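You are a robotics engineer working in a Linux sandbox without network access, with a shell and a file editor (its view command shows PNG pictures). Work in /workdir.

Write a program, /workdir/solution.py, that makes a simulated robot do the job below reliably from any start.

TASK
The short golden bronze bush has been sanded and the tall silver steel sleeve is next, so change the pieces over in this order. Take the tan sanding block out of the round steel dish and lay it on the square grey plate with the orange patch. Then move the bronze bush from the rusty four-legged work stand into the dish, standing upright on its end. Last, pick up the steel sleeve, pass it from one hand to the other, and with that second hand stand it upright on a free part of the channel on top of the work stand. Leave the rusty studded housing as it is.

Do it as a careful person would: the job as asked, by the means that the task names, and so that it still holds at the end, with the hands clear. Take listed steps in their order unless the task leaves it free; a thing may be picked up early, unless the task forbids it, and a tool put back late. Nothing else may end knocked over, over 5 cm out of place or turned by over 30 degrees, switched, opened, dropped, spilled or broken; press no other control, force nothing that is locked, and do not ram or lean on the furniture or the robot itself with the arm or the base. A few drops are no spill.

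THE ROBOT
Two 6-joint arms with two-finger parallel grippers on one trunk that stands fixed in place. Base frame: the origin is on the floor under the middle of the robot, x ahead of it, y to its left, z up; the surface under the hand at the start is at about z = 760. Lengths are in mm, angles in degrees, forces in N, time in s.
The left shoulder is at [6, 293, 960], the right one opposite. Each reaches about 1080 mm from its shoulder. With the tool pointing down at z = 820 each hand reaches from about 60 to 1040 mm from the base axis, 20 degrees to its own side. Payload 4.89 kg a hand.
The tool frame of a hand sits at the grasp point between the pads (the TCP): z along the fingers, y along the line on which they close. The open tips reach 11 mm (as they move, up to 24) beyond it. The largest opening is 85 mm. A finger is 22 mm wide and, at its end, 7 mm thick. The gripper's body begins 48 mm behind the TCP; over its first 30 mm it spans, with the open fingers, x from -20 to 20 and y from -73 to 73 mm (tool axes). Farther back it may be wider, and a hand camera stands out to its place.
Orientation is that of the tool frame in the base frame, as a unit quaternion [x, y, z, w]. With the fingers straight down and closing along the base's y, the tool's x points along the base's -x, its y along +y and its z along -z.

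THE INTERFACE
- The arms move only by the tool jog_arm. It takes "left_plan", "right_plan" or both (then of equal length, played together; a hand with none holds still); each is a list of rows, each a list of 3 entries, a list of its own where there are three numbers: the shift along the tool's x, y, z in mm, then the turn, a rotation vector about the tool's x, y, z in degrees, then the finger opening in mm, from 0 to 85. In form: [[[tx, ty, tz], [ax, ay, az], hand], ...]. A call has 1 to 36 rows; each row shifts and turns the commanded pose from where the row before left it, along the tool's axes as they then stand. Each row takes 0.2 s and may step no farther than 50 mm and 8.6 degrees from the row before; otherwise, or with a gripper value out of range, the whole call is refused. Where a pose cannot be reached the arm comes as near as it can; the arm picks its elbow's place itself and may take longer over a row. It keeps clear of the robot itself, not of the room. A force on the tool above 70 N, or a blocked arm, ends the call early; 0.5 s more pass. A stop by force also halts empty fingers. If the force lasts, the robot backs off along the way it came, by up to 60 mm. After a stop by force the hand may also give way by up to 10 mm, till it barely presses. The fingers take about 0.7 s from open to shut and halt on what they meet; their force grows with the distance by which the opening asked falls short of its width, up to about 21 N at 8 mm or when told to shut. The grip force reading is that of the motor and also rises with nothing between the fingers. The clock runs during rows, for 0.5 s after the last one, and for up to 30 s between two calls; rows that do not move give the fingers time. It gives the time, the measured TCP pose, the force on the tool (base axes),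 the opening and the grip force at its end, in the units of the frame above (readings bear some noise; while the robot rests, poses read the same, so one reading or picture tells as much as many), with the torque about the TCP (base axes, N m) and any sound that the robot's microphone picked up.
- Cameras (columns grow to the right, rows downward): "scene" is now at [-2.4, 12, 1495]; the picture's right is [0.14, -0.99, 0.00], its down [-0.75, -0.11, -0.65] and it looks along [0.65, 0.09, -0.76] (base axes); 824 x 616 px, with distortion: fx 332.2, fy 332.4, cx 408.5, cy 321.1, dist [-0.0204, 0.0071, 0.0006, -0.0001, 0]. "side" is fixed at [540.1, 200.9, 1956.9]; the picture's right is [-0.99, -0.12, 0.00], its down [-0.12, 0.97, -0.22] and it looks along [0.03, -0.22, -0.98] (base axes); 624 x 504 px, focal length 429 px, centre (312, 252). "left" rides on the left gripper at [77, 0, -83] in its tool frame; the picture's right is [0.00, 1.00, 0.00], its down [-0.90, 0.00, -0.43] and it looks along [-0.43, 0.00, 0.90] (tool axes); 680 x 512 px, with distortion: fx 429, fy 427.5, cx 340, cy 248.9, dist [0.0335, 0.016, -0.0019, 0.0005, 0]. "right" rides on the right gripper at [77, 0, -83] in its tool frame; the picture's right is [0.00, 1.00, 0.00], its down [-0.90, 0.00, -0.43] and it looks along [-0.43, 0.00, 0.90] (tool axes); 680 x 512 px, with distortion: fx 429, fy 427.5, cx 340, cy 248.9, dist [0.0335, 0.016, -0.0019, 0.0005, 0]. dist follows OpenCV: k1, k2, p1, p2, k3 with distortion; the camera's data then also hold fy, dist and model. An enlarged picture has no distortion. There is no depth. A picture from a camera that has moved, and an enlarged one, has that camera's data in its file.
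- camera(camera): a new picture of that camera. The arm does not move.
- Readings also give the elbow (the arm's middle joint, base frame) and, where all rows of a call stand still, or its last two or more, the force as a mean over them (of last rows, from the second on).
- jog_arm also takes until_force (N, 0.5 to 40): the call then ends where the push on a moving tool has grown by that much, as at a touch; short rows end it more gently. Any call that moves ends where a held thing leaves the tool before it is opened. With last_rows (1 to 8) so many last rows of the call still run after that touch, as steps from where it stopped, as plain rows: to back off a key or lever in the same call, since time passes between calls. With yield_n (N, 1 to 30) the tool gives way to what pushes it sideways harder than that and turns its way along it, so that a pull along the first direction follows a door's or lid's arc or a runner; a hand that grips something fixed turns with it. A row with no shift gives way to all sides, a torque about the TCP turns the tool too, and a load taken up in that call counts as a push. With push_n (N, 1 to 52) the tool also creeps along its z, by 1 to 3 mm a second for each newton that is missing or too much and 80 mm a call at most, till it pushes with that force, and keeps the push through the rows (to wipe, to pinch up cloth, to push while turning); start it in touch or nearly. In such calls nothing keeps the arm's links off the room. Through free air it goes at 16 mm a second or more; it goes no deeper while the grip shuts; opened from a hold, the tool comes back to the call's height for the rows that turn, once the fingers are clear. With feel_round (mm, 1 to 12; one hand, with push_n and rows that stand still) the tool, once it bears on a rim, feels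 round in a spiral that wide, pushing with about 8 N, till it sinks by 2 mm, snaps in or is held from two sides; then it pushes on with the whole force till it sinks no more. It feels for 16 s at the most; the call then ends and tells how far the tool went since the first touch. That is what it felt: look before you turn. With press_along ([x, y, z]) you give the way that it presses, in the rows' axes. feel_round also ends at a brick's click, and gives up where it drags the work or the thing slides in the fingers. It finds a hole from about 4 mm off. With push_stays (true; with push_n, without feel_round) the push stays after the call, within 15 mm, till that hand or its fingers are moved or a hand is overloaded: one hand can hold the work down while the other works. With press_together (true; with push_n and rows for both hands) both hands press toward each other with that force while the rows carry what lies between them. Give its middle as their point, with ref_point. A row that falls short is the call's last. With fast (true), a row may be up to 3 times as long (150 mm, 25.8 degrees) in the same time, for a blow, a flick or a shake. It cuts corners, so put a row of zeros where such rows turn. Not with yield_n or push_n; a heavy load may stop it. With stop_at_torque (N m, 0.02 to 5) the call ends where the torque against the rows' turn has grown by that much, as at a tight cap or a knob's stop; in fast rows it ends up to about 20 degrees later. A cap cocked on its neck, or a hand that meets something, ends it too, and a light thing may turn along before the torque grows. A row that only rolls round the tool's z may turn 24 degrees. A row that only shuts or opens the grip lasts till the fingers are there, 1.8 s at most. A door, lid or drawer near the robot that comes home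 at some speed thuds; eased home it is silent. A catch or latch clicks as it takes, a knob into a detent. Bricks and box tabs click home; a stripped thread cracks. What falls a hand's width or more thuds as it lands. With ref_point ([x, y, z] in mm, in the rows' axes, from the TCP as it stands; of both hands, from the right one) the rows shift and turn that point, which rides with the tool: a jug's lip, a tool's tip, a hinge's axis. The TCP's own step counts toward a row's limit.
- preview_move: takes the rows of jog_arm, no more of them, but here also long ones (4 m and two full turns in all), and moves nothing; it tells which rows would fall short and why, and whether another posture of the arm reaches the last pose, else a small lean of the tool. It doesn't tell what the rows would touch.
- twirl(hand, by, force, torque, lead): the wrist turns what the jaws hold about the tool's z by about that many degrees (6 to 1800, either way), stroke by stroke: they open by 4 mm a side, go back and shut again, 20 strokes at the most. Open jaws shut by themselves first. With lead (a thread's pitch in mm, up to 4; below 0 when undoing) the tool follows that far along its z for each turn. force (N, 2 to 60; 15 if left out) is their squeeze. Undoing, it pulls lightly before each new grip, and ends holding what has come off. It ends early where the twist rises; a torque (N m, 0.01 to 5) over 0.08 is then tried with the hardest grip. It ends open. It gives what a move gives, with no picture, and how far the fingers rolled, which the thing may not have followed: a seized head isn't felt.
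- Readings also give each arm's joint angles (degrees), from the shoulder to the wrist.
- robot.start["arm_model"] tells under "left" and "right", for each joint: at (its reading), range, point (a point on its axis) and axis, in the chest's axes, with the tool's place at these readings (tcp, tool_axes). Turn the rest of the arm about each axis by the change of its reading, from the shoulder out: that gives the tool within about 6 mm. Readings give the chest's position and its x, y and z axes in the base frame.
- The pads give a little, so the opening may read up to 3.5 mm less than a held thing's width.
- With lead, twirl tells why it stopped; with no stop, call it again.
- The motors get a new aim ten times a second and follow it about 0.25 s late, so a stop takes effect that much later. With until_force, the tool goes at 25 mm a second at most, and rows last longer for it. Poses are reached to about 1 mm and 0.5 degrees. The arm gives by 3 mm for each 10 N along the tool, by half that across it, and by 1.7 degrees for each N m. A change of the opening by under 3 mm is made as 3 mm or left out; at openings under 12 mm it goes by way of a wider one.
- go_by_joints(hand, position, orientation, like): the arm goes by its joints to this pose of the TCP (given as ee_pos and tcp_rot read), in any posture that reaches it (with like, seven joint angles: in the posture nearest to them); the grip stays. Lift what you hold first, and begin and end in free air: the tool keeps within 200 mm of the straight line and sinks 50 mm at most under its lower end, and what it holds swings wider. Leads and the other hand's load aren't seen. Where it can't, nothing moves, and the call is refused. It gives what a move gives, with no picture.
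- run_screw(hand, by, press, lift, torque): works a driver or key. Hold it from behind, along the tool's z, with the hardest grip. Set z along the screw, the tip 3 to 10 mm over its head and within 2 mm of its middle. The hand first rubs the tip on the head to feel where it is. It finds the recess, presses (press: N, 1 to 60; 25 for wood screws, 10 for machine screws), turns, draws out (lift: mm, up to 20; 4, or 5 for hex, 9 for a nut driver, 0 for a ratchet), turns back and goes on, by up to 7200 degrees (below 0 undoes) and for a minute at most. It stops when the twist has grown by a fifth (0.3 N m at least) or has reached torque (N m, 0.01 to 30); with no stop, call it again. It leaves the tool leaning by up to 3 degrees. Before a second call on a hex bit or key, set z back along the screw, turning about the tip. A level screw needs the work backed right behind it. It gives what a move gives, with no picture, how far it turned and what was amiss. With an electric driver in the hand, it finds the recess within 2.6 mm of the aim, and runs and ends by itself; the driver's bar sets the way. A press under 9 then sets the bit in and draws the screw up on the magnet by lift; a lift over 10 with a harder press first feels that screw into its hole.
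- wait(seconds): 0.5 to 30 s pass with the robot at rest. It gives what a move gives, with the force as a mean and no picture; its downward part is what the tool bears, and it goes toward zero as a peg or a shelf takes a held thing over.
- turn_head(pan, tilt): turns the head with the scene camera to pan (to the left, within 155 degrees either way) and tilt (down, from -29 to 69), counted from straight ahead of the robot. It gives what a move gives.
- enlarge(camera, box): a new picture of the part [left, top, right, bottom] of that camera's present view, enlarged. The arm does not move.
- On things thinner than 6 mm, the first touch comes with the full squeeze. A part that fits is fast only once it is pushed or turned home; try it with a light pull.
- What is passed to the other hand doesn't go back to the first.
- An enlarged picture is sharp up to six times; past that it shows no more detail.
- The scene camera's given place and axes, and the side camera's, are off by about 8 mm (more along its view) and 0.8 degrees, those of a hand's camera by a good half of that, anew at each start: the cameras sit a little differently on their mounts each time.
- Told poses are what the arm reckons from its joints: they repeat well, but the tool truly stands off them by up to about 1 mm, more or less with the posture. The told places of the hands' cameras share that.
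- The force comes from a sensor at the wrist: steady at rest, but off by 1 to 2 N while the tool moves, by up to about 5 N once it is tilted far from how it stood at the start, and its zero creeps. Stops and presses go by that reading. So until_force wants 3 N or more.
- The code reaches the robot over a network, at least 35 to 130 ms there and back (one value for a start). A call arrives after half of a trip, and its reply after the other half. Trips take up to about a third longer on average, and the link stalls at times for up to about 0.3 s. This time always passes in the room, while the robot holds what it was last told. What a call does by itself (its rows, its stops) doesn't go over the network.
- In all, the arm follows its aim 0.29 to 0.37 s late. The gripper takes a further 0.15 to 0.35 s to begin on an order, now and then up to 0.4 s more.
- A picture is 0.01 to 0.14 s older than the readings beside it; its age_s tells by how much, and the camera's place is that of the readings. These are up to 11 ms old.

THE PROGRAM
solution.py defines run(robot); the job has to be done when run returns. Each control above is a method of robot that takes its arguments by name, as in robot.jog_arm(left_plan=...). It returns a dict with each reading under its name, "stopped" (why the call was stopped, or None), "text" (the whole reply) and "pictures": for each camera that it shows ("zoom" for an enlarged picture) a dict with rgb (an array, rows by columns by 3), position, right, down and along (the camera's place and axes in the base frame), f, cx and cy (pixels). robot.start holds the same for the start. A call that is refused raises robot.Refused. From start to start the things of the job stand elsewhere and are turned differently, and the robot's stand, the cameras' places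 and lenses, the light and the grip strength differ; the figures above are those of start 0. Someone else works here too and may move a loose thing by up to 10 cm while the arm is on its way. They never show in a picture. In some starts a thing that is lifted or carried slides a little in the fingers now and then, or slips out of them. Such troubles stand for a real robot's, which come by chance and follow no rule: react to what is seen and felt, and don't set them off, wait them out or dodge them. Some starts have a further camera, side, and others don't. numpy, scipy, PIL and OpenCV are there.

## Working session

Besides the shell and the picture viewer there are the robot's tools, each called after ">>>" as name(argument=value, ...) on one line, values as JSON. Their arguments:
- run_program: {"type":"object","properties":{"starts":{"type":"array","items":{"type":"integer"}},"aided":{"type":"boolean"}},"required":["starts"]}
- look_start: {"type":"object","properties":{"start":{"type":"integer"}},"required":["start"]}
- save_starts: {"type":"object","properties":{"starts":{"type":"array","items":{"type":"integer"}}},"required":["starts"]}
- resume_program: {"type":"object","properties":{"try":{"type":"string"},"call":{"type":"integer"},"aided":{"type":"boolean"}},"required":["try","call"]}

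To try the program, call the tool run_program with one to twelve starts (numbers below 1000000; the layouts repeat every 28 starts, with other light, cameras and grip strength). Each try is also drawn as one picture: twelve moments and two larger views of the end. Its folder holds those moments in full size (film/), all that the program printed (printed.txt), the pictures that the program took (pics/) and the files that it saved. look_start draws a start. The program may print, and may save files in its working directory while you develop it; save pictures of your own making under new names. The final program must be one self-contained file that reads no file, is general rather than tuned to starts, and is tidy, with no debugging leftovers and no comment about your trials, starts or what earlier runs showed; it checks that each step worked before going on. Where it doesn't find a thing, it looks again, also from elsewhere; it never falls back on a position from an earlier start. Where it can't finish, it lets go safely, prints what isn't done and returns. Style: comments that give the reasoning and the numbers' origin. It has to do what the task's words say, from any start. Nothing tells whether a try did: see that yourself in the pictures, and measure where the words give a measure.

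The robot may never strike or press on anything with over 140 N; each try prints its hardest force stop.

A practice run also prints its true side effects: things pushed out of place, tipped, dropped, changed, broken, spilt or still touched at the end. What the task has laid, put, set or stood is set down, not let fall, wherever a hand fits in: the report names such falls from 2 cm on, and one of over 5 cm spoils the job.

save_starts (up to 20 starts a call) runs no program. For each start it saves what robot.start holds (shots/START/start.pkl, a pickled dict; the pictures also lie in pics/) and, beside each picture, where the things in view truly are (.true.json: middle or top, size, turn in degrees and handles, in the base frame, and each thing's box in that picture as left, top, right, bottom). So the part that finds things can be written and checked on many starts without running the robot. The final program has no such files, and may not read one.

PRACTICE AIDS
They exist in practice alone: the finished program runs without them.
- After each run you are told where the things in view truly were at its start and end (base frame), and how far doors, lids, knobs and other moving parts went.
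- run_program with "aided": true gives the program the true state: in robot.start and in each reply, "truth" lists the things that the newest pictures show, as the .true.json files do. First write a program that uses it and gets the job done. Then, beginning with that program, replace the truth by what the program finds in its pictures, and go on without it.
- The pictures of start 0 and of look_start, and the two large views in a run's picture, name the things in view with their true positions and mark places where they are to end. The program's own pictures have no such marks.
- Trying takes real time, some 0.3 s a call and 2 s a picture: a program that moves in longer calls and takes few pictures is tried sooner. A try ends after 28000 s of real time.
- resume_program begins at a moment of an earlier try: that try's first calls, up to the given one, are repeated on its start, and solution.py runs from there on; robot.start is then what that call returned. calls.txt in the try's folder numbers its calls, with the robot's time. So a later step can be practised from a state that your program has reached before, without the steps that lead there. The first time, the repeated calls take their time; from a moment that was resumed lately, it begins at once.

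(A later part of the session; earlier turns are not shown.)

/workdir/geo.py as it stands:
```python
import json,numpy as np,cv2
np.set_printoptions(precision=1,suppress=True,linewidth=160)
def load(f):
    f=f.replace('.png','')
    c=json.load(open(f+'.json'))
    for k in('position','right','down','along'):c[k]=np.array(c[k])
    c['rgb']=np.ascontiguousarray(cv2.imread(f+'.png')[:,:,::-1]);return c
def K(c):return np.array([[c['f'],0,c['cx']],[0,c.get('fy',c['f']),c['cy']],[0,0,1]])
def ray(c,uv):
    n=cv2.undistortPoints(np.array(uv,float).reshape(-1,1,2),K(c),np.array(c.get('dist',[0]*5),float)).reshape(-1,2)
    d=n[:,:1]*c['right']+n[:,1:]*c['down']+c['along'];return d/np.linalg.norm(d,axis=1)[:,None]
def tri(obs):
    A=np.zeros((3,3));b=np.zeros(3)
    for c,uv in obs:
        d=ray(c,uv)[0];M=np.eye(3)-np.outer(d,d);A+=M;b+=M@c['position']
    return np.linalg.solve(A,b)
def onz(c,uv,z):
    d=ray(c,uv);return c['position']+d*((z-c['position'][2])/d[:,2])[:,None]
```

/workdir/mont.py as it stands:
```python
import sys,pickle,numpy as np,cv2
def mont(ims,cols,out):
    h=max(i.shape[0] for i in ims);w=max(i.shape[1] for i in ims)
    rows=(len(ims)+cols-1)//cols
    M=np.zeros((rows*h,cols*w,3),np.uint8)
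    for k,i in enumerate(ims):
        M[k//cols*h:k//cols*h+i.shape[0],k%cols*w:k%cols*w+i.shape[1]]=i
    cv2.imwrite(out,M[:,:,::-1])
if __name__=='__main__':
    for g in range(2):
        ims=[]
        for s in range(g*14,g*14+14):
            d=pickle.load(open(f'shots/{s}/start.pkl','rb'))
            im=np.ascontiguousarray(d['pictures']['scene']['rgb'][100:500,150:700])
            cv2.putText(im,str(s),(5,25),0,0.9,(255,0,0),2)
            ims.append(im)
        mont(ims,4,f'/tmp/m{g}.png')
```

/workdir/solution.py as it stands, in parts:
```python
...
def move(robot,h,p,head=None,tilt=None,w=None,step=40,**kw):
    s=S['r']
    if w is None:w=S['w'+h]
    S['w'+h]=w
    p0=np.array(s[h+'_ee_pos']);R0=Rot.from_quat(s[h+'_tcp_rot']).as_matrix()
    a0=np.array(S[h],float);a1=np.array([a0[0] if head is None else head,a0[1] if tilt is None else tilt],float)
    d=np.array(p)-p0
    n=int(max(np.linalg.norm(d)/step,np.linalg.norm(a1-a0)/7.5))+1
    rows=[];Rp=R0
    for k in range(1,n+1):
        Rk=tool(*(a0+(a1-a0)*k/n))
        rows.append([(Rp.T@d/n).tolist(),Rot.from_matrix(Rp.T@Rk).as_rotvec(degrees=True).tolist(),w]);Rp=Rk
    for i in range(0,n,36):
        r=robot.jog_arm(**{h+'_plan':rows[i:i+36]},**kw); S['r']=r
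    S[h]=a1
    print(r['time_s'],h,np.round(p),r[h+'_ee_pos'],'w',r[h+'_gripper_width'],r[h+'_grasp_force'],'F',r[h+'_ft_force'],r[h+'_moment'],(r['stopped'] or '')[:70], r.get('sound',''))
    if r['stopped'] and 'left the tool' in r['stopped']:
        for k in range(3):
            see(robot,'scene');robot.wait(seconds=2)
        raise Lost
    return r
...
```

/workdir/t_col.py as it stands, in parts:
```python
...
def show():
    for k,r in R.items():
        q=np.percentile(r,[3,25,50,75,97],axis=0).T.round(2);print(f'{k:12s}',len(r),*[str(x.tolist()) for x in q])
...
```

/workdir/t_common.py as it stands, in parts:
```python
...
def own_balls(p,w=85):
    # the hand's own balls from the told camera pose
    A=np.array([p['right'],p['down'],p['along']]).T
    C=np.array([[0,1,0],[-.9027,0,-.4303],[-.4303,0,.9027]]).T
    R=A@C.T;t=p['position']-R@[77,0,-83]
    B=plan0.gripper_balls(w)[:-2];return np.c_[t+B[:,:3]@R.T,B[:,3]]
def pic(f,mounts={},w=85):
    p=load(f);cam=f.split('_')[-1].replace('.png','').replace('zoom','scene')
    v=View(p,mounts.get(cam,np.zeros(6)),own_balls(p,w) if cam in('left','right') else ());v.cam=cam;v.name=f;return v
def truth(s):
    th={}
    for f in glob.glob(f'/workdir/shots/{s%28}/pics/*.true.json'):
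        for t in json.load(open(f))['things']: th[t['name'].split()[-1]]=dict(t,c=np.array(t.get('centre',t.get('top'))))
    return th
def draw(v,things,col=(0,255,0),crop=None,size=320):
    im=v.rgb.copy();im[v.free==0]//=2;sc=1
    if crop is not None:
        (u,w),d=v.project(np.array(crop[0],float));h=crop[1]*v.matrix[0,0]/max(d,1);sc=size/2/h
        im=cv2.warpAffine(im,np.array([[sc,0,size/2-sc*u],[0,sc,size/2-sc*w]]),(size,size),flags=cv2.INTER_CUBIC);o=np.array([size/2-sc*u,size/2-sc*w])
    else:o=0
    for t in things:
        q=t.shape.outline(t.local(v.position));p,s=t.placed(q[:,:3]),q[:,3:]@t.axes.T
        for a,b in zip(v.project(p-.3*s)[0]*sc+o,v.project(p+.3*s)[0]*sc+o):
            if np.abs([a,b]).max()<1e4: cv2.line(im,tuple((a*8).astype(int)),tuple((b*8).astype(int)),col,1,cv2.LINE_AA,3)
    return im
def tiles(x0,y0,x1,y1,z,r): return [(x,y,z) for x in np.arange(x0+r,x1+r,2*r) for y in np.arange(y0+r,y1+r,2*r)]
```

View /workdir/pics/m2.png

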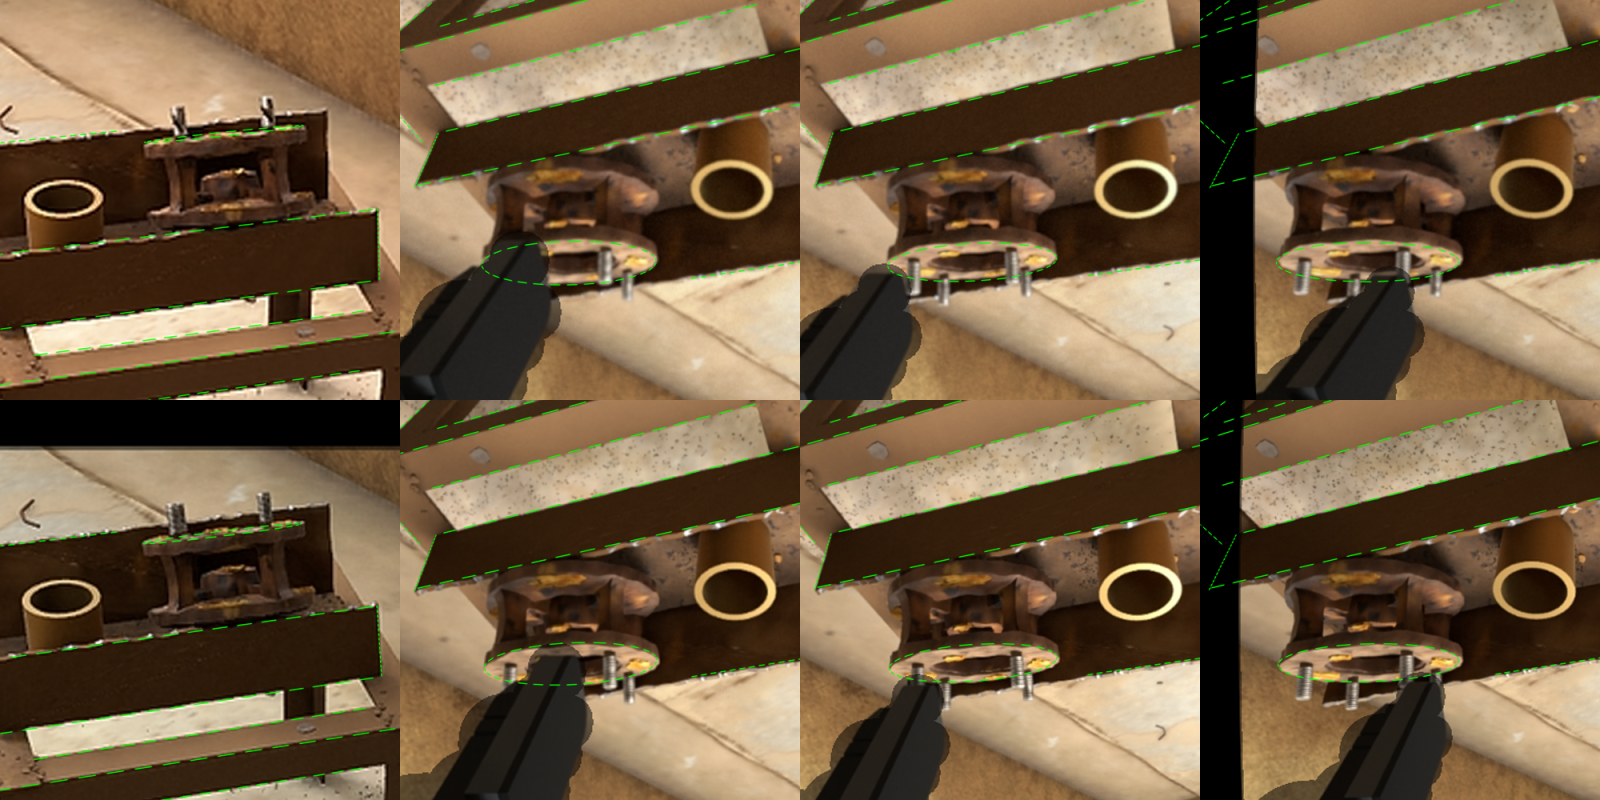

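```bash
cd /workdir && cat > src/a_head.py <<'E'
"""Changes the work pieces over: sanding block to the plate, bush to the dish, sleeve to the stand.

The program first surveys the bench. That calibrates the cameras against each other, maps the
clutter, and finds the things of the job by fitting their outlines to the pictures. Each grip and
each route is then chosen for its clearance in that model. A thing is watched until the fingers
close on it, carried low, set down by touch and looked at again. Whatever has been moved, has
slipped or doesn't rest as it should is searched for and fetched anew.

Lengths are in mm, angles in degrees, forces in N. A pose of a hand is (x, y, z, heading, tilt):
the fingers lean by `tilt` from straight down toward `heading` and close along a level line.
"""
import itertools
from collections import namedtuple

import cv2
import numpy as np
from scipy import ndimage
from scipy.optimize import least_squares, minimize
from scipy.spatial.transform import Rotation

EAST, NORTH, UP = np.eye(3)
BENCH = 760.0                        # the height of the bench top, from the robot's data
AREA = (280.0, -760.0, 1160.0, 680.0)  # x and y from, x and y to: all that the hands can reach
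WIDEST = 85.0                        # the grippers' largest opening
SURE = 0.36                          # true outlines score 0.45 to 0.8, chance ones under 0.3


class Setback(Exception):
    """A try went wrong in a way that a new look and another try can mend."""


class Stuck(Exception):
    """The job can't be finished."""


def unit(v):
    return v / np.maximum(np.linalg.norm(v, axis=-1, keepdims=True), 1e-9)


def wrapped(angle):
    return (angle + 180) % 360 - 180


def bearing(v):
    return np.degrees(np.arctan2(v[..., 1], v[..., 0]))


def turned(yaw, pitch=0.0, roll=0.0):
    return Rotation.from_euler("ZYX", [yaw, pitch, roll], degrees=True).as_matrix()


def square(reach, step):
    """Level shifts on a grid, up to `reach` either way."""
    ticks = np.arange(step / 2 - reach, reach, step)
    return np.array([(x, y, 0.0) for x in ticks for y in ticks])
E
cat > src/b_view.py <<'E'


# ---------------------------------------------------------------------------------- pictures

class View:
    """An undistorted picture, and its camera's place as corrected by the mount's error."""

    def __init__(self, picture, mount, hiding=()):
        """`hiding` are balls (x, y, z, radius) whose pixels tell nothing about the bench."""
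        self.matrix = np.array([[picture["f"], 0, picture["cx"] - 0.5],
                                [0, picture.get("fy", picture["f"]), picture["cy"] - 0.5],
                                [0, 0, 1.0]])
        rgb = np.ascontiguousarray(picture["rgb"], np.uint8)
        free = np.ones(rgb.shape[:2], np.uint8)
        if picture.get("dist") is not None:
            rgb, free = (cv2.undistort(image, self.matrix, np.array(picture["dist"], float))
                         for image in (rgb, free))
        self.told = (np.array(picture["position"], float),
                     np.array([picture[key] for key in ("right", "down", "along")], float).T)
        self.correct(mount)
        for ball in hiding:
            (u, v), depth = self.project(ball[:3])
            if depth > ball[3] + 10 and max(abs(u), abs(v)) < 5000:
                cv2.circle(free, (int(u), int(v)), int(1.15 * picture["f"] * ball[3] / depth + 3), 0, -1)
        self.free = cv2.erode(free, np.ones((5, 5), np.uint8), borderValue=0)
        # In logarithms, contrast and hue don't depend on the exposure; 12 quiets the dark grain.
        self.log = np.log(rgb.astype(np.float32) + 12)
        self.edge_maps = {}

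    def correct(self, mount):
        """`mount` is the camera's shift and turn from its told place, in its own axes."""
        position, axes = self.told
        self.position = position + axes @ mount[:3]
        self.axes = axes @ Rotation.from_rotvec(mount[3:], degrees=True).as_matrix()

    def project(self, points):
        q = (points - self.position) @ (self.axes @ self.matrix.T)
        return q[..., :2] / np.maximum(q[..., 2:], 1.0), q[..., 2]

    def on_bench(self, pixels):
        rays = np.c_[pixels, np.ones(len(pixels))] @ np.linalg.inv(self.matrix).T @ self.axes.T
        return self.position + rays * ((BENCH - self.position[2]) / rays[:, 2:])

    def flatten(self, image, z, cell):
        """The image as it falls on the level z over AREA: columns along x, rows along y."""
        corner = np.array([AREA[0], AREA[1], z]) - self.position
        warp = self.matrix @ self.axes.T @ np.c_[cell * EAST, cell * NORTH, corner]
        size = int((AREA[2] - AREA[0]) / cell), int((AREA[3] - AREA[1]) / cell)
        return cv2.warpPerspective(image, warp, size, flags=cv2.INTER_LINEAR | cv2.WARP_INVERSE_MAP)

    def texture(self):
        """The fine pattern at even contrast, which the arms' soft shadows leave unchanged."""
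        grey = self.log.mean(axis=2)
        band = cv2.GaussianBlur(grey, (0, 0), 1.1) - cv2.GaussianBlur(grey, (0, 0), 4.5)
        return band / np.sqrt(cv2.GaussianBlur(band * band, (0, 0), 4.5) + 0.004 ** 2) * self.free

    def edges(self, level):
        """For the picture halved `level` times: edge direction (2), visibility and warmth.

        The direction is that of the doubled angle, so that dark-to-light and light-to-dark count
        alike and plain grain cancels out. Its length is about 1 on the crest of any clear edge.
        Warmth is log(red / blue).
        """
        if level not in self.edge_maps:
            image, free = self.log, self.free.astype(np.float32)
            for _ in range(level):
                image, free = cv2.pyrDown(image), cv2.pyrDown(free)
            image = cv2.GaussianBlur(image, (0, 0), 0.7)
            gx, gy = (cv2.Sobel(image, -1, k, 1 - k, scale=1 / 8) for k in (1, 0))
            xx, xy, yy = ((a * b).mean(axis=2) for a, b in ((gx, gx), (gx, gy), (gy, gy)))
            scale = free / (cv2.dilate(xx + yy, np.ones((3, 3))) + 0.025 ** 2)
            doubled = cv2.GaussianBlur(np.dstack([(xx - yy) * scale, 2 * xy * scale]), (0, 0), 0.8)
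            self.edge_maps[level] = np.dstack([1.4 * doubled, free, image[..., 0] - image[..., 2]])
        return self.edge_maps[level]

    def evidence(self, thing, shifts, grain):
        """For each shift of the thing, the shares of its outline that lie on edges and that are in
        sight, and of its skin that have the right hue and are in sight. `grain` is the tolerance."""
        eye = thing.local(self.position)
        outline, skin = thing.shape.outline(eye), thing.shape.skin(eye)
        n = len(outline)
        points = thing.placed(np.vstack([outline[:, :3], skin[:, :3]]))
        pixels, depth = self.project(points + shifts[:, None])
        pixels[depth < 30] = -99
        middle = np.array(self.free.shape[::-1]) / 2
        if not (np.abs(pixels - middle) < middle).all(axis=2).any():
            return np.zeros((4, len(shifts)))
        along = self.project(thing.placed(outline[:, :3] + outline[:, 3:]))[0] - self.project(points[:n])[0]
        length = np.minimum(np.linalg.norm(along, axis=1), 60)
        normal = 2 * np.arctan2(along[:, 0], -along[:, 1])
        # An edge's crest is about 2.8 px wide at any level.
        level = int(np.clip(np.ceil(np.log2(grain * self.matrix[0, 0] / np.linalg.norm(eye) / 2.8)), 0, 3))
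        a, b, seen, warmth = cv2.split(
            cv2.remap(self.edges(level), (pixels / 2 ** level).astype(np.float32), None, cv2.INTER_LINEAR))
        on_edge = a[:, :n] @ (length * np.cos(normal)) + b[:, :n] @ (length * np.sin(normal))
        in_sight = seen[:, :n] @ length
        whole = np.maximum(in_sight, min(length.sum(), 500) + 1e-6)  # from near by, 500 px are plenty
        off_hue = np.maximum(skin[:, 3] - warmth[:, n:], warmth[:, n:] - skin[:, 4])
        return np.array([on_edge / whole, in_sight / whole,
                         (np.clip(1 - off_hue / 0.1, 0, 1) * seen[:, n:]).mean(axis=1),
                         seen[:, n:].mean(axis=1)])


def bench_matches(views):
    """Pixels of the same patches of bench, for each pair of views."""
    cell, half, reach = 1.5, 16, 22  # patches of 48 mm; uncalibrated views disagree by under 33 mm
    maps = [(v.flatten(v.texture(), BENCH, cell), v.flatten(v.free, BENCH, cell)) for v in views]
    edge, matches = half + reach, []
    for i, j in itertools.combinations(range(len(views)), 2):
        if np.linalg.norm(views[i].told[0] - views[j].told[0]) < 20:
            continue
        both = cv2.erode(maps[i][1] & maps[j][1], np.ones((2 * half + 9,) * 2, np.uint8))
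        pairs = []
        for r, c in edge + 2 * half * np.argwhere(both[edge:-edge:2 * half, edge:-edge:2 * half]):
            s = cv2.matchTemplate(maps[j][0][r - edge:r + edge, c - edge:c + edge],
                                  maps[i][0][r - half:r + half, c - half:c + half], cv2.TM_CCOEFF_NORMED)
            _, best, _, (u, v) = cv2.minMaxLoc(s)
            if best > 0.5 and 0 < min(u, v) and max(u, v) < 2 * reach:
                shift = [k - reach + (a - b) / (2 * (a + b - 2 * best) - 1e-9)  # a parabola's top
                         for k, a, b in ((u, s[v, u - 1], s[v, u + 1]), (v, s[v - 1, u], s[v + 1, u]))]
                pairs.append([(c, r), np.add((c, r), shift)])
        if pairs:
            spots = np.insert(np.array(pairs) * cell + AREA[:2], 2, BENCH, axis=2)
            matches.append((i, j, views[i].project(spots[:, 0])[0], views[j].project(spots[:, 1])[0]))
    return matches


def calibrate(views, cameras):
    """Finds the mount errors with which all views agree on the bench, and corrects the views.

    Returns the errors by camera, and how many patches then agree within a millimetre.
    """
    names = sorted(set(cameras))
    # The robot's data give 8 mm and 0.8 degrees for the head, a good half of that for a hand.
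    spread = np.concatenate([np.repeat([8, 0.8], 3) * (1 if name == "scene" else 0.55) for name in names])
    x = np.zeros(len(spread))

    def misfit(x):
        for view, name in zip(views, cameras):
            view.correct(x.reshape(-1, 6)[names.index(name)])
        gaps = [(views[i].on_bench(a) - views[j].on_bench(b))[:, :2].ravel() for i, j, a, b in matches]
        return np.concatenate([x / spread] + gaps)

    for scales in ((6.0, 2.0), (1.0, 0.5)):  # ever less heed to patches that lie above the bench
        matches = bench_matches(views)
        for scale in scales:
            x = least_squares(misfit, x, loss="cauchy", f_scale=scale, x_scale=spread).x
        gaps = misfit(x)[len(x):].reshape(-1, 2)
    return dict(zip(names, x.reshape(-1, 6))), int((np.linalg.norm(gaps, axis=1) < 1).sum())


def height_map(views, cell):
    """The height over the bench at which the views' textures agree best; NaN where they never do."""
    window = (7, 7)
    textures = [np.dstack([view.texture(), view.free.astype(np.float32)]) for view in views]
    best, heights = 0.3, np.nan  # a correlation must beat chance by 0.3
    for height in np.arange(0, 200, 4.0):
        total = power = count = 0
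        for view, texture in zip(views, textures):
            flat, seen = cv2.split(view.flatten(texture, BENCH + height, cell))
            total, power, count = total + flat, power + flat * flat, count + seen
        count, power = cv2.erode(count, np.ones(window)), cv2.blur(power, window)
        agree = (cv2.blur(total * total, window) - power) / np.maximum((count - 1) * (power + 0.05 * count), 1e-3)
        chance = 0.55 / np.sqrt(np.maximum(count * (count - 1) / 2, 1))
        agree = np.where(count > 1.9, agree - chance, 0)
        heights, best = np.where(agree > best, height, heights), np.maximum(best, agree)
    return heights
E
cat > src/c_shapes.py <<'E'


# ------------------------------------------------------------------------------------ things
# An outline is a list of points with the step to the next one. A skin is a list of points with
# the range of warmth to be seen there. A solid is a function that gives the distance from it.

def line(a, b, n):
    a, b = np.array(a, float), np.array(b, float)
    return np.c_[a + np.outer((np.arange(n) + 0.5) / n, b - a), np.tile((b - a) / n, (n, 1))]


def arc(radius, z, n, middle=0.0, half=np.pi, centre=(0, 0)):
    angle = middle + half * ((2 * np.arange(n) + 1) / n - 1)
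    c, s, step = np.cos(angle), np.sin(angle), 2 * half * radius / n
    return np.c_[centre[0] + radius * c, centre[1] + radius * s, np.full(n, z), -step * s, step * c, np.zeros(n)]


def rectangle(x, y, z, corner=0):
    return np.vstack([line((s * x, corner - y, z), (s * x, y - corner, z), 10) for s in (-1, 1)]
                     + [line((corner - x, s * y, z), (x - corner, s * y, z), 10) for s in (-1, 1)])


def painted(points, warmth):
    return np.c_[points[:, :3], np.tile(warmth, (len(points), 1))]


def box(*ranges):
    middle, half = np.mean(ranges, axis=1), np.ptp(ranges, axis=1) / 2

    def distance(points):
        out = np.abs(points - middle) - half
        return np.linalg.norm(np.maximum(out, 0), axis=1) + np.minimum(out.max(axis=1), 0)
    return distance


def ring(radii, heights):
    section = box(radii, heights)
    return lambda points: section(np.c_[np.hypot(points[:, 0], points[:, 1]), points[:, 2]])


class Shape:
    """A thing's looks and bulk. `bound` is a radius round it, `balls` fill one that is carried."""

    def __init__(self, name, bound, solids, edges=None, hues=None, balls=None):
        self.name, self.bound, self.solids = name, bound, solids
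        self.edges, self.hues, self.balls = edges, hues, balls

    def outline(self, eye):
        return self.edges

    def skin(self, eye):
        return self.hues


class Tube(Shape):
    """A tube round the z axis; its outline depends on where it is seen from."""

    def __init__(self, name, radius, bore, length, side_hue, rim_hue):
        self.radius, self.bore, self.end = radius, bore, length / 2
        self.side_hue, self.rim_hue = side_hue, rim_hue
        balls = [(*p[:3], 9) for z in np.linspace(9 - self.end, self.end - 9, int(length / 25) + 1)
                 for p in arc(radius - 9, z, 6)]
        super().__init__(name, np.hypot(radius, self.end), [ring((bore, radius), (-self.end, self.end))],
                         balls=np.array(balls))

    def outline(self, eye):
        near, facing = np.copysign(self.end, eye[2]), np.arctan2(eye[1], eye[0])
        half = np.arccos(self.radius / max(np.hypot(eye[0], eye[1]), self.radius))
        parts = [arc(self.radius, -near, 8, facing, half)]
        if abs(eye[2]) > self.end:
            parts += [arc(self.radius, near, 20), arc(self.bore, near, 16)]
        else:
            parts += [arc(self.radius, near, 12, facing, half)]
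        for angle in (facing - half, facing + half):
            flank = self.radius * np.cos(angle), self.radius * np.sin(angle)
            parts.append(line((*flank, -near), (*flank, near), int(self.end / 5) + 3))
        return np.vstack(parts)

    def skin(self, eye):
        near, facing = np.copysign(self.end, eye[2]), np.arctan2(eye[1], eye[0])
        parts = [painted(arc(self.radius, k * near, 3, facing, 1.2), self.side_hue) for k in (-0.6, 0, 0.6)]
        if abs(eye[2]) > self.end + 0.3 * np.hypot(eye[0], eye[1]):
            parts.append(painted(arc((self.radius + self.bore) / 2, near, 8), self.rim_hue))
        return np.vstack(parts)


# The sizes and hues are measured on the parts themselves. The bench's warmth is 0.3 to 0.45.
BRONZE, RUST, STEEL, CORK = (0.7, 1.7), (0.5, 1.7), (-0.2, 0.36), (0.45, 0.8)
BUSH = Tube("bronze bush", 24.5, 20, 50, side_hue=BRONZE, rim_hue=(0.45, 1.6))
SLEEVE = Tube("steel sleeve", 20, 10, 170, side_hue=(-0.2, 0.55), rim_hue=STEEL)  # mirrors the bench
BLOCK = Shape("sanding block", 65, [box((-55, 55), (-31, 31), (-15, 15))],
              edges=rectangle(54.5, 30.5, 14, 4), hues=painted(rectangle(42, 20, 15)[::3], CORK),
              balls=np.array(list(itertools.product(np.linspace(-45, 45, 6), (-21, 0, 21), (-5, 5), [10]))))
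# The plate, the dish and the stand have their origin in the middle of the face that bears things.
PLATE = Shape("grey plate", 97, [box((-68, 68), (-68, 68), (-14, 0))],
              edges=np.vstack([rectangle(68, 68, 0, 12)]
                              + [arc(4, 0, 8, centre=hole) for hole in itertools.product((-54, 54), repeat=2)]),
              hues=np.vstack([painted(arc(60, 0, 12), (-0.2, 0.24)), painted(arc(15, 0, 6), RUST)]))
DISH = Shape("steel dish", 83, [ring((-66, 66), (-14, 0)), ring((63, 71), (-8, 14)), ring((69, 77), (12, 29))],
             edges=arc(75, 28, 48), hues=painted(arc(62, 16, 16), STEEL))
# The stand's x runs across the channel, from its low wall to its high one.
STAND = Shape("work stand", 300,
              [box((-56, -45), (-128, 128), (-5, 44)), box((-55, 55), (-128, 128), (-5, 0)),
               box((51, 60), (-128, 128), (-5, 28)), box((56, 68), (-128, 128), (25, 61)),
               box((-119, 152), (-145, 138), (-33, -5))]
              + [box(x, y, (-205, -5)) for x in ((-119, -88), (121, 152)) for y in ((-145, -113), (107, 138))],
              edges=np.vstack([line((-116, -140, -6), (-117, 137, -6), 16), line((-116, -100, -32), (-117, 100, -32), 12),
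                               line((-89, -110, -5), (-89, 110, -5), 14), line((-118, 137, -7), (152, 139, -6), 16),
                               line((-118, -144, -4), (-50, -144, -4), 5), line((-49, -126, 43), (-49, 127, 43), 16),
                               line((-55, -126, -5), (-56, 127, -5), 16), line((63, 20, 60), (64, 128, 60), 8),
                               line((-55, 127, -5), (-49, 127, 43), 4), line((-55, -128, -5), (-47, -126, 43), 4),
                               line((53, 128, 0), (62, 128, 58), 4), line((-118, 134, -35), (-115, 134, -205), 10),
                               line((-118, 107, -35), (-116, 107, -205), 10),
                               line((-114, -141, -35), (-114, -141, -205), 10)]),
              hues=painted(np.vstack([line((-52, -110, 20), (-52, 110, 20), 8),
                                      line((-103, -120, -5), (-103, 120, -5), 8)]), RUST))
# The housing has its origin in its top flange; the second solid covers the studs.
HOUSING = Shape("studded housing", 80, [ring((-55, 55), (-54, 1)), ring((-44, 44), (0, 22))],
                edges=arc(52, 0, 40), hues=painted(arc(45, 0, 12), (0.3, 1.7)))
PLATE_TOP, DISH_FLOOR, CHANNEL_FLOOR = BENCH + 14, BENCH + 14, BENCH + 205
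HOUSING_TOP, HOUSING_LEAN = 72, 24   # it is wider than the channel and lies aslant on one wall
CHANNEL_END = 127


class Thing:
    """A shape in a place, with the score that the pictures gave it there."""

    def __init__(self, shape, centre, axes, score=0.0):
        self.shape, self.centre, self.axes, self.score = shape, np.array(centre, float), axes, score

    def local(self, points):
        return (points - self.centre) @ self.axes

    def placed(self, points):
        return self.centre + points @ self.axes.T

    def shifted(self, shift, score=0.0):
        return Thing(self.shape, self.centre + shift, self.axes, score)

    def lean(self):
        """The angle from upright, whichever end is up."""
        return np.degrees(np.arccos(min(1.0, abs(self.axes[2, 2]))))

    def balls(self):
        return np.c_[self.placed(self.shape.balls[:, :3]), self.shape.balls[:, 3]]

    def foot(self):
        """The height of a carried shape's lowest point."""
        rise = np.abs(self.axes[2])
        if isinstance(self.shape, Tube):
            return self.centre[2] - self.shape.end * rise[2] - self.shape.radius * np.hypot(*rise[:2])
        return self.centre[2] - rise @ (self.shape.balls[-1, :3] + self.shape.balls[-1, 3])

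    def resting(self, spot):
        """The thing as it is turned, with its foot on that spot."""
        return self.shifted(spot - (*self.centre[:2], self.foot()))

    def distance(self, points):
        """From each point to the thing; beyond 120 mm a lower bound will do."""
        local = self.local(points)
        result = np.sqrt(np.einsum("ij,ij->i", local, local)) - self.shape.bound
        near = result < 120
        result[near] = np.min([solid(local[near]) for solid in self.shape.solids], axis=0)
        return result

    def in_sight(self, views):
        return sum(view.evidence(self, np.zeros((1, 3)), 3.0)[1, 0] for view in views)

    def scores(self, views, grain, shifts=np.zeros((1, 3)), doubt=0.05):
        """The share of the outline on edges, lessened by wrong hues and where little is in sight."""
        on_edge, outline, on_hue, skin = np.sum([view.evidence(self, shifts, grain) for view in views], axis=0)
        return on_edge / np.maximum(outline + doubt, 0.5) * (0.25 + 0.75 * (on_hue + 0.05) / (skin + 0.05))


def search(views, seeds, shifts, grain, keep=1):
    """The best distinct places among all shifts of all seeds."""
    hits = []
    for seed in seeds:
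        scores = seed.scores(views, grain, shifts, doubt=0.4)
        hits.append(seed.shifted(shifts[scores.argmax()], scores.max()))
    kept = []
    for hit in sorted(hits, key=lambda hit: -hit.score):
        if len(kept) < keep and all(np.linalg.norm(hit.centre - other.centre) > 15
                                    or np.abs(hit.axes - other.axes).max() > 0.4 for other in kept):
            kept.append(hit)
    return kept


def fit(views, thing, slides=(EAST, NORTH), spins=(), grains=(3.0, 1.0)):
    """Refines a place, by shifts along `slides` and turns about `spins`, from coarse to fine."""
    slides, spins = np.reshape(slides, (-1, 3)), np.reshape(spins, (-1, 3))

    def moved(x):
        turn = Rotation.from_rotvec(x[len(slides):] @ spins / thing.shape.bound)  # x is mm at its edge
        return Thing(thing.shape, thing.centre + x[:len(slides)] @ slides, turn.as_matrix() @ thing.axes)

    x = np.zeros(len(slides) + len(spins))
    corners = np.vstack([np.eye(len(x)), np.full(len(x), -1 / len(x))])
    for grain in grains:
        x = minimize(lambda x: -moved(x).scores(views, grain)[0], x, method="Nelder-Mead",
                     options=dict(initial_simplex=x + 0.7 * grain * corners, xatol=grain / 8, fatol=1,
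                                  maxfev=50 * len(x))).x
    best = moved(x)
    best.score = best.scores(views, 2.0)[0]
    return best
E
sed -i 's/im=v.rgb.copy()/im=np.clip(np.exp(v.log)-12,0,255).astype(np.uint8)/' t_common.py
cat > t_find.py <<'E'
from t_common import *
import pickle
M={};ims=[]
for s in(0,3,8,11,23):
    fs=[f for f in sorted(glob.glob(f'runs/010_start{s}/pics/*.png')) if '000_' not in f]
    V=[pic(f) for f in fs];T=truth(s);M[s],n=calibrate(V,[v.cam for v in V]);H=V[3:5];o=[n]
    T['stand']=dict(c=T['bush']['c']+[18,-67,-25],yaw=15);T['plate']['c'][2]=774
    for shape,key,z,yaws,st in[(STAND,'stand',965,range(-45,46,3),7),(DISH,'dish',774,[0],5),(PLATE,'plate',774,range(0,90,6),5),(SLEEVE,'sleeve',845,[0],4)]:
        t=time.time()
        W=H if len(yaws)>1 else V
        c=search(W,[Thing(shape,p,turned(y)) for p in tiles(330,-560,1100,560,z,70) for y in yaws],square(70,st),st,4);t1=time.time()-t
        f=[fit(V,h,spins=[UP] if len(yaws)>1 else ()) for h in c];b=max(f,key=lambda h:h.score)
        print(s,key,f'{t1:.1f} {time.time()-t-t1:.1f}s',np.round([h.score for h in c],2).tolist(),np.round([h.score for h in f],2).tolist(),b.centre-T[key]['c'],round((bearing(b.axes[:,0])-T[key]['yaw']+45)%90-45,1) if len(yaws)>1 else '')
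        if key=='stand':
            S=b
            c=search(V,[Thing(HOUSING,S.placed(np.array([k*17,0,72])),S.axes@turned(0,k*24)) for k in(-1,1)],np.array([(u,v,0) for u in range(-12,13,3) for v in range(-130,131,3)])@S.axes.T,3,2)
            print('   housing',[(S.local(h.centre).round(1).tolist(),round(float(h.score),2)) for h in [fit(V,h) for h in c]])
        if s==8 and key in('plate','dish'): ims+=[draw(v,[b],crop=(b.centre,100)) for v in sorted(V,key=lambda v:-b.in_sight([v]))[:4]]
pickle.dump(M,open('mounts.pkl','wb'))
mont(ims,4,'pics/m1.png')
E
python t_find.py
```

```text
0 stand 16.1 1.0s [0.58, 0.27, 0.26, 0.25] [0.58, 0.14, 0.58, 0.27] [-0.7 -0.2  0. ] 0.2
   housing [([16.0, -39.7, 72.0], 0.51), ([-9.1, -23.4, 72.0], 0.16)]
0 dish 2.2 0.2s [0.49, 0.24, 0.21, 0.19] [0.52, 0.21, 0.19, 0.2] [-0.2 -0.8  0. ] 
0 plate 8.4 0.3s [0.45, 0.27, 0.22, 0.2] [0.56, 0.56, 0.12, 0.1] [0.6 0.5 0. ] -0.4
0 sleeve 5.5 0.8s [0.55, 0.16, 0.14, 0.14] [0.67, 0.18, 0.18, 0.14] [ 0.2 -1.9  0. ] 
3 stand 16.2 0.9s [0.6, 0.26, 0.26, 0.25] [0.7, 0.32, 0.7, 0.17] [ 0.2 -0.4  0. ] 0.2
   housing [([17.0, -40.7, 72.0], 0.52), ([-15.5, -20.1, 72.0], 0.14)]
3 dish 2.1 0.2s [0.48, 0.24, 0.24, 0.2] [0.54, 0.54, 0.21, 0.18] [-1.1 -0.7  0. ] 
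3 plate 8.3 0.3s [0.47, 0.21, 0.21, 0.2] [0.59, 0.59, 0.18, 0.13] [-0.9  1.5  0. ] 0.1
3 sleeve 5.6 0.9s [0.63, 0.15, 0.15, 0.14] [0.73, 0.14, 0.17, 0.15] [-0.3 -0.6  0. ] 
8 stand 15.9 0.9s [0.52, 0.25, 0.23, 0.22] [0.64, 0.64, 0.3, 0.14] [0.3 1.2 0. ] 0.1
   housing [([18.1, -41.4, 72.0], 0.5), ([-8.0, -24.5, 72.0], 0.13)]
8 dish 2.1 0.2s [0.49, 0.25, 0.24, 0.22] [0.58, 0.22, 0.21, 0.18] [-0.3 -0.3  0. ] 
8 plate 8.2 0.3s [0.39, 0.24, 0.23, 0.21] [0.54, 0.1, 0.12, 0.43] [-0.4 -0.1  0. ] -0.1
8 sleeve 5.3 0.8s [0.44, 0.15, 0.15, 0.12] [0.58, 0.15, 0.14, 0.1] [-0.4 -0.   0. ] 
11 stand 15.7 0.8s [0.6, 0.42, 0.28, 0.25] [0.61, 0.39, 0.15, 0.25] [-0.  -0.8  0. ] 0.0
   housing [([17.7, -41.2, 72.0], 0.52), ([-7.8, -20.9, 72.0], 0.12)]
11 dish 2.3 0.2s [0.5, 0.27, 0.23, 0.18] [0.54, 0.22, 0.21, 0.16] [-0.1 -1.2  0. ] 
11 plate 8.5 0.3s [0.44, 0.4, 0.24, 0.24] [0.56, 0.56, 0.12, 0.09] [-1.1  0.1  0. ] 0.3
11 sleeve 5.2 0.8s [0.58, 0.26, 0.17, 0.14] [0.64, 0.22, 0.18, 0.16] [ 0.3 -1.3  0. ] 
23 stand 16.0 1.0s [0.55, 0.28, 0.23, 0.23] [0.54, 0.39, 0.13, 0.28] [ 0.7 -1.   0. ] -0.4
   housing [([18.0, -40.1, 72.0], 0.51), ([-8.5, -22.2, 72.0], 0.15)]
23 dish 2.2 0.2s [0.5, 0.21, 0.21, 0.19] [0.56, 0.19, 0.16, 0.19] [-0.3 -1.7  0. ] 
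23 plate 8.5 0.3s [0.45, 0.23, 0.23, 0.22] [0.53, 0.17, 0.11, 0.11] [-1.2 -1.6  0. ] -0.3
23 sleeve 5.4 0.8s [0.38, 0.12, 0.12, 0.12] [0.48, 0.12, 0.11, 0.14] [ 1.2 -1.3  0. ] 
```

View /workdir/pics/m1.png

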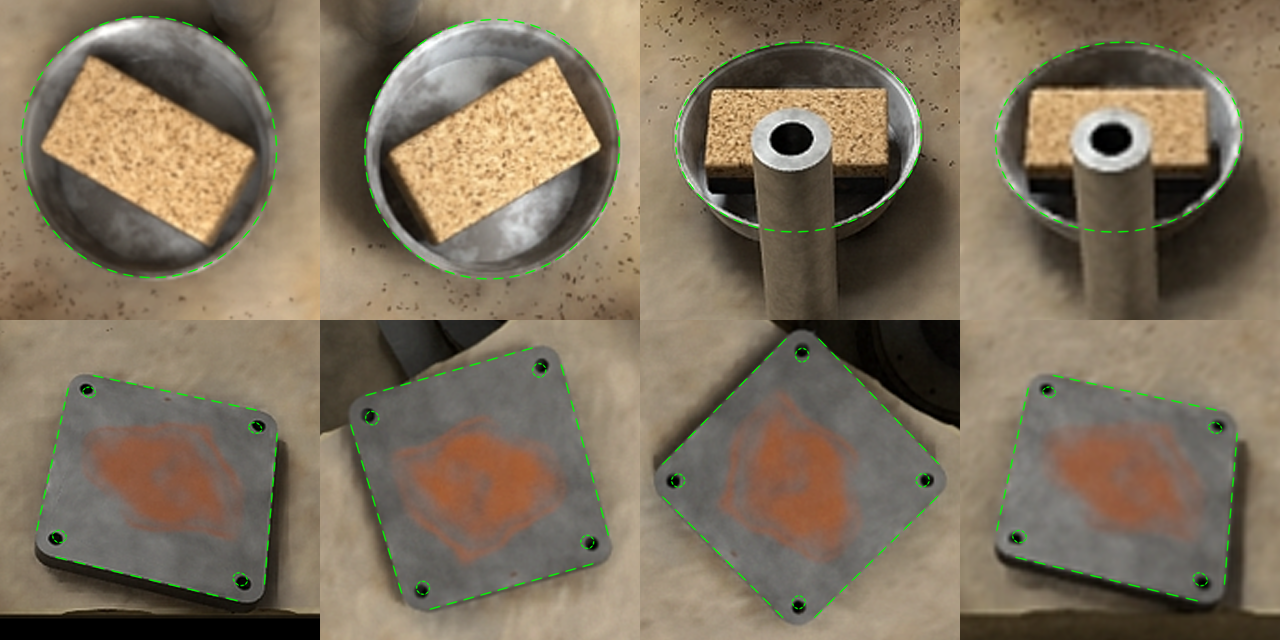

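```bash
cd /workdir && sed -i 's/(-54, 54), repeat/(-55.5, 55.5), repeat/' src/c_shapes.py && cat > src/d_arm.py <<'E'


# -------------------------------------------------------------------------------------- arms

CAMERA_AT, CAMERA_AIM = np.array([77.0, 0, -83]), np.array([-0.43, 0, 0.90])  # in the tool's axes


def tool_axes(poses):
    heading, tilt = np.radians(poses[..., 3]), np.radians(poses[..., 4])
    z = np.stack([np.sin(tilt) * np.cos(heading), np.sin(tilt) * np.sin(heading), -np.cos(tilt)], -1)
    y = np.stack([-np.sin(heading), np.cos(heading), 0 * heading], -1)
    return np.stack([np.cross(y, z), y, z], -1)


def pose_of(position, axes):
    heading = bearing(axes[:, 1]) - 90
    return np.r_[position, heading, np.degrees(np.arctan2(axes[:, 2] @ turned(heading)[:, 0], -axes[2, 2]))]


def poses_at(point, inside, headings, tilts):
    """Poses of all headings and tilts that have the point at `inside` in the tool's axes."""
    poses = np.array([(*point, heading, tilt) for heading in headings for tilt in tilts], float)
    poses[:, :3] -= tool_axes(poses) @ inside
    return poses


def backed(poses, distance):
    return np.concatenate([poses[..., :3] - distance * tool_axes(poses)[..., 2], poses[..., 3:]], -1)


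def raised(poses, height):
    return poses + (0, 0, height, 0, 0)


def gripper_balls(opening, closed):
    """Balls that fill the gripper, with the fingers as long as they get at the opening `closed`."""
    h = opening / 2
    tip = np.sqrt(57.15 ** 2 - (closed / 2 - 4.7) ** 2) - 31.9  # they swing on 57 mm links: 11 to 25 mm
    balls = [(0, 0, -68, 20), (0, 0, -105, 38), (0, 0, -135, 40), (0, 0, -165, 42), (0, 0, -200, 44),
             (77, 0, -90, 26), (48, 0, -112, 16)]  # the body and the camera
    for side in (-1, 1):
        balls += [(x, side * (h + 3.5), tip - back, 4) for x in (-7, 0, 7) for back in (4, 12, 21, 31)]
        balls += [(0, side * (h + 8), tip - back, 8) for back in (20, 32)]
        balls += [(0, side * y, z, 13) for y, z in ((h + 11, tip - 44), (h + 20, tip - 54),
                                                    (h / 2 + 40, tip / 2 - 70), (60, -87))]
        balls += [(x, side * y, z, 10) for x in (-10, 10) for y, z in ((h / 2 + 12, -58), (12, -60), (35, -80))]
    return np.array(balls, float)


class Arm:
    """One arm: its model, its moves and what it holds (`load`, a Thing in the tool's axes)."""

    def __init__(self, robot, readings, name):
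        self.robot, self.readings, self.name = robot, readings, name
        self.side = 1 if name == "left" else -1
        self.base = np.array([60.0, 420 * self.side, 960])  # as the links below: from arm_model
        self.opening, self.load, self.load_width = WIDEST, None, 0.0

    def frame(self):
        return (np.array(self.readings[self.name + "_ee_pos"], float),
                Rotation.from_quat(self.readings[self.name + "_tcp_rot"]).as_matrix())

    def pose(self):
        return self.unwound(pose_of(*self.frame()))

    def width(self):
        return float(np.clip(self.readings[self.name + "_gripper_width"], 0, WIDEST))

    def held(self):
        position, axes = self.frame()
        return Thing(self.load.shape, position + axes @ self.load.centre, axes @ self.load.axes)

    def hold(self, thing):
        position, axes = self.frame()
        self.load = Thing(thing.shape, (thing.centre - position) @ axes, axes.T @ thing.axes)

    def joints(self, poses):
        """The arm's bearing, its joints from the wrist to the shoulder, and the slack: about how
        many mm the tool is from the end of the reach, a joint's stop or a locked wrist."""
        axes = tool_axes(poses)
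        wrist = poses[..., :3] - 242 * axes[..., 2]
        out = wrist - self.base
        angle = np.radians(bearing(out)) + self.side * np.arcsin(
            133.3 / np.maximum(np.hypot(out[..., 0], out[..., 1]), 134))
        across = np.stack([-np.sin(angle), np.cos(angle), 0 * angle], -1)
        link = unit(np.cross(axes[..., 2], across))
        knuckle = wrist - 99.7 * link
        end = knuckle + 133.3 * self.side * across
        span = np.linalg.norm(end - self.base, axis=-1, keepdims=True)
        way = (end - self.base) / span
        forward = np.clip((span ** 2 + 425 ** 2 - 392.2 ** 2) / (2 * span), -425, 425)
        elbow = self.base + forward * way + np.sqrt(425 ** 2 - forward ** 2) * np.cross(way, across)
        sideways = np.degrees(np.arcsin(np.clip((axes[..., 2] * across).sum(-1), -1, 1)))
        roll = np.degrees(np.arccos(np.clip(-(link * axes[..., 0]).sum(-1), -1, 1)))
        slack = np.min([805 - span[..., 0], span[..., 0] - 250, 3 * (70 - np.abs(sideways)),
                        3 * (168 - roll), wrist[..., 0] - 170], axis=0)
        inward = -138 * self.side * across
        return np.degrees(angle), (wrist, knuckle, end, elbow, elbow + inward, self.base + inward), slack

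    def unwound(self, pose):
        """The heading counted so that turning to it doesn't pass the wrist's stop."""
        ahead = self.joints(pose)[0]
        return np.r_[pose[:3], ahead + wrapped(pose[3] - ahead), pose[4]]

    def balls(self, poses, own, whole=False):
        """The balls `own` (in the tool's axes) and those of the wrist and forearm, at each pose."""
        joints = self.joints(poses)[1]
        links = [(0, 2, 50), (1, 3, 50), (2, 8 if whole else 4, 45)] + [(3, 3, 62), (4, 8, 58)] * whole
        limb = [(joints[k] + (joints[k + 1] - joints[k]) * i / n, r) for k, n, r in links for i in range(n)]
        centres = np.concatenate([poses[..., None, :3] + own[:, :3] @ np.swapaxes(tool_axes(poses), -1, -2),
                                  np.stack([centre for centre, _ in limb], -2)], -2)
        radii = np.broadcast_to(np.r_[own[:, 3], [r for _, r in limb]], centres.shape[:-1])
        return np.concatenate([centres, radii[..., None]], -1)

    def body(self):
        return self.balls(self.pose(), gripper_balls(self.width(), self.width()), whole=True)

    def jog(self, rows, **options):
        """Plays rows. Returns whether a touch ended them; a lost load is a Setback."""
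        for first in range(0, len(rows), 36):
            reply = self.robot.jog_arm(**{self.name + "_plan": rows[first:first + 36]}, **options)
            self.readings.update(reply)
            why = reply["stopped"] or ""
            if self.load and ("left the tool" in why or self.width() < self.load_width - 3):
                raise Slipped(self)
            if why:
                return True
        return False

    def follow(self, poses, **options):
        """Goes through the poses, a row each. Returns whether a touch ended the move."""
        position, axes = self.frame()
        rows = []
        for pose in poses:
            shift, turn = pose[:3] - position, Rotation.from_matrix(axes.T @ tool_axes(pose))
            parts = int(max(np.linalg.norm(shift) / 48, np.degrees(turn.magnitude()) / 8.3)) + 1
            part = Rotation.from_rotvec(turn.as_rotvec() / parts)
            for _ in range(parts):
                rows.append([(shift / parts @ axes).tolist(), part.as_rotvec(degrees=True).tolist(), self.opening])
                axes = axes @ part.as_matrix()
            position = pose[:3]
        if self.jog(rows, **options):
            return True
        reached, turned_to = self.frame()
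        if np.linalg.norm(reached - position) > 8 or np.abs(turned_to - axes).max() > 0.08:
            raise Setback(f"the {self.name} hand fell short of its aim")
        return False

    def go(self, pose, step, **options):
        """A straight move in rows of `step` mm; a degree counts as 4 mm, as it does at the wrist."""
        start = self.pose()
        way = self.unwound(pose) - start
        rows = int(max(np.linalg.norm(way[:3]), 4 * np.abs(way[3:]).max()) / step) + 1
        return self.follow(start + np.outer(np.arange(1, rows + 1) / rows, way), **options)

    def fingers(self, opening):
        self.opening = float(opening)
        self.jog([[[0, 0, 0], [0, 0, 0], self.opening]] * 2)


class Slipped(Setback):
    def __init__(self, arm):
        super().__init__(f"the {arm.load.shape.name} slipped out of the {arm.name} hand")
        self.arm = arm
E
cat > src/e_room.py <<'E'


# ---------------------------------------------------------------------------------- planning

BARRED = 1e4       # the cost of what can't be done
RUN_UP = 110       # a hand comes to a thing, and leaves it, along its fingers by this much
ALL_WAYS = np.arange(-180, 180, 10)

# `load` is the thing in the tool's axes, `width` what the fingers will close on.
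Grip = namedtuple("Grip", "cost arm pose opening width load")
# Where a thing is to go: what bears it (None for the bench), and how high its foot comes in.
Place = namedtuple("Place", "support spot hover")


def crowding(gaps):
    """The cost of the gaps to the obstacles (last axis). The model is good to about 2 mm, so the
    cost is steep under 10 mm, with a long tail that keeps the hands off things where they can be."""
    gaps = np.maximum(gaps, -5)
    return (100 * np.exp(-gaps / 5) + 4 * np.exp(-gaps / 30)).sum(-1) + BARRED * (gaps.min(-1) < 1)


def strain(arm, poses):
    """The cost of an awkward posture, and of a forearm that swings out past the surveyed bench."""
    _, joints, slack = arm.joints(poses)
    return (30 * np.exp(-np.maximum(slack, 0) / 25) + BARRED * (slack < 0)
            + 0.15 * np.maximum(np.abs(joints[2][..., 1]) - 480, 0))


def upright_tilt(load):
    """The tilt at which the hand holds its load upright; None for a tube held by its ends."""
    x, y, z = load.axes[:, 2]
    return None if abs(y) > 0.7 else wrapped(2 * np.degrees(np.arctan2(x, z))) / 2


class Room:
    """What is known of the bench, and the choice of grips and routes in it."""

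    CELL = 5.0

    def __init__(self, arms):
        self.arms, self.things, self.failed = arms, {}, []
        self.clutter = self.bare = None

    def map_clutter(self, views):
        """Maps the distance from all else that is on the bench, and from its edges."""
        heights = height_map(views, self.CELL / 2)[::2, ::2].T
        cells = np.argwhere(np.ones(heights.shape)) * self.CELL + AREA[:2]
        known = np.any([thing.distance(np.insert(cells, 2, thing.centre[2] - 10, axis=1)) < 30
                        for thing in self.things.values()], axis=0).reshape(heights.shape)
        tops = ndimage.grey_opening(np.where(known, 0, np.nan_to_num(heights)), 3)  # drops stray matches
        tops = ndimage.grey_closing(tops, 5)  # fills in what has no texture
        filled = (np.arange(0, 300, self.CELL) <= tops[..., None]) & (tops[..., None] > 10)
        filled[0, 0, 0] = True  # a distance needs something to count from
        self.clutter = ndimage.distance_transform_edt(~filled, sampling=self.CELL).astype(np.float32)
        bench = ndimage.binary_fill_holes(ndimage.binary_closing((heights <= 10) | known, iterations=3))
        self.bare = ndimage.distance_transform_edt(bench & (tops <= 10), sampling=self.CELL)

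    def lookup(self, grid, points):
        cells = np.rint((points - (*AREA[:2], BENCH))[..., :grid.ndim] / self.CELL).astype(int)
        return grid[tuple(np.moveaxis(np.clip(cells, 0, np.array(grid.shape) - 1), -1, 0))]

    def gaps(self, balls, arm=None, without=()):
        """The gap between each set of balls and each obstacle: the bench first, then the clutter,
        the things but those `without`, and the arm other than `arm`."""
        points, radii = balls[..., :3].reshape(-1, 3), balls[..., 3]
        distances = [points[:, 2] - BENCH + 4]  # heights are surer than the rest
        if self.clutter is not None:
            distances.append(self.lookup(self.clutter, points))
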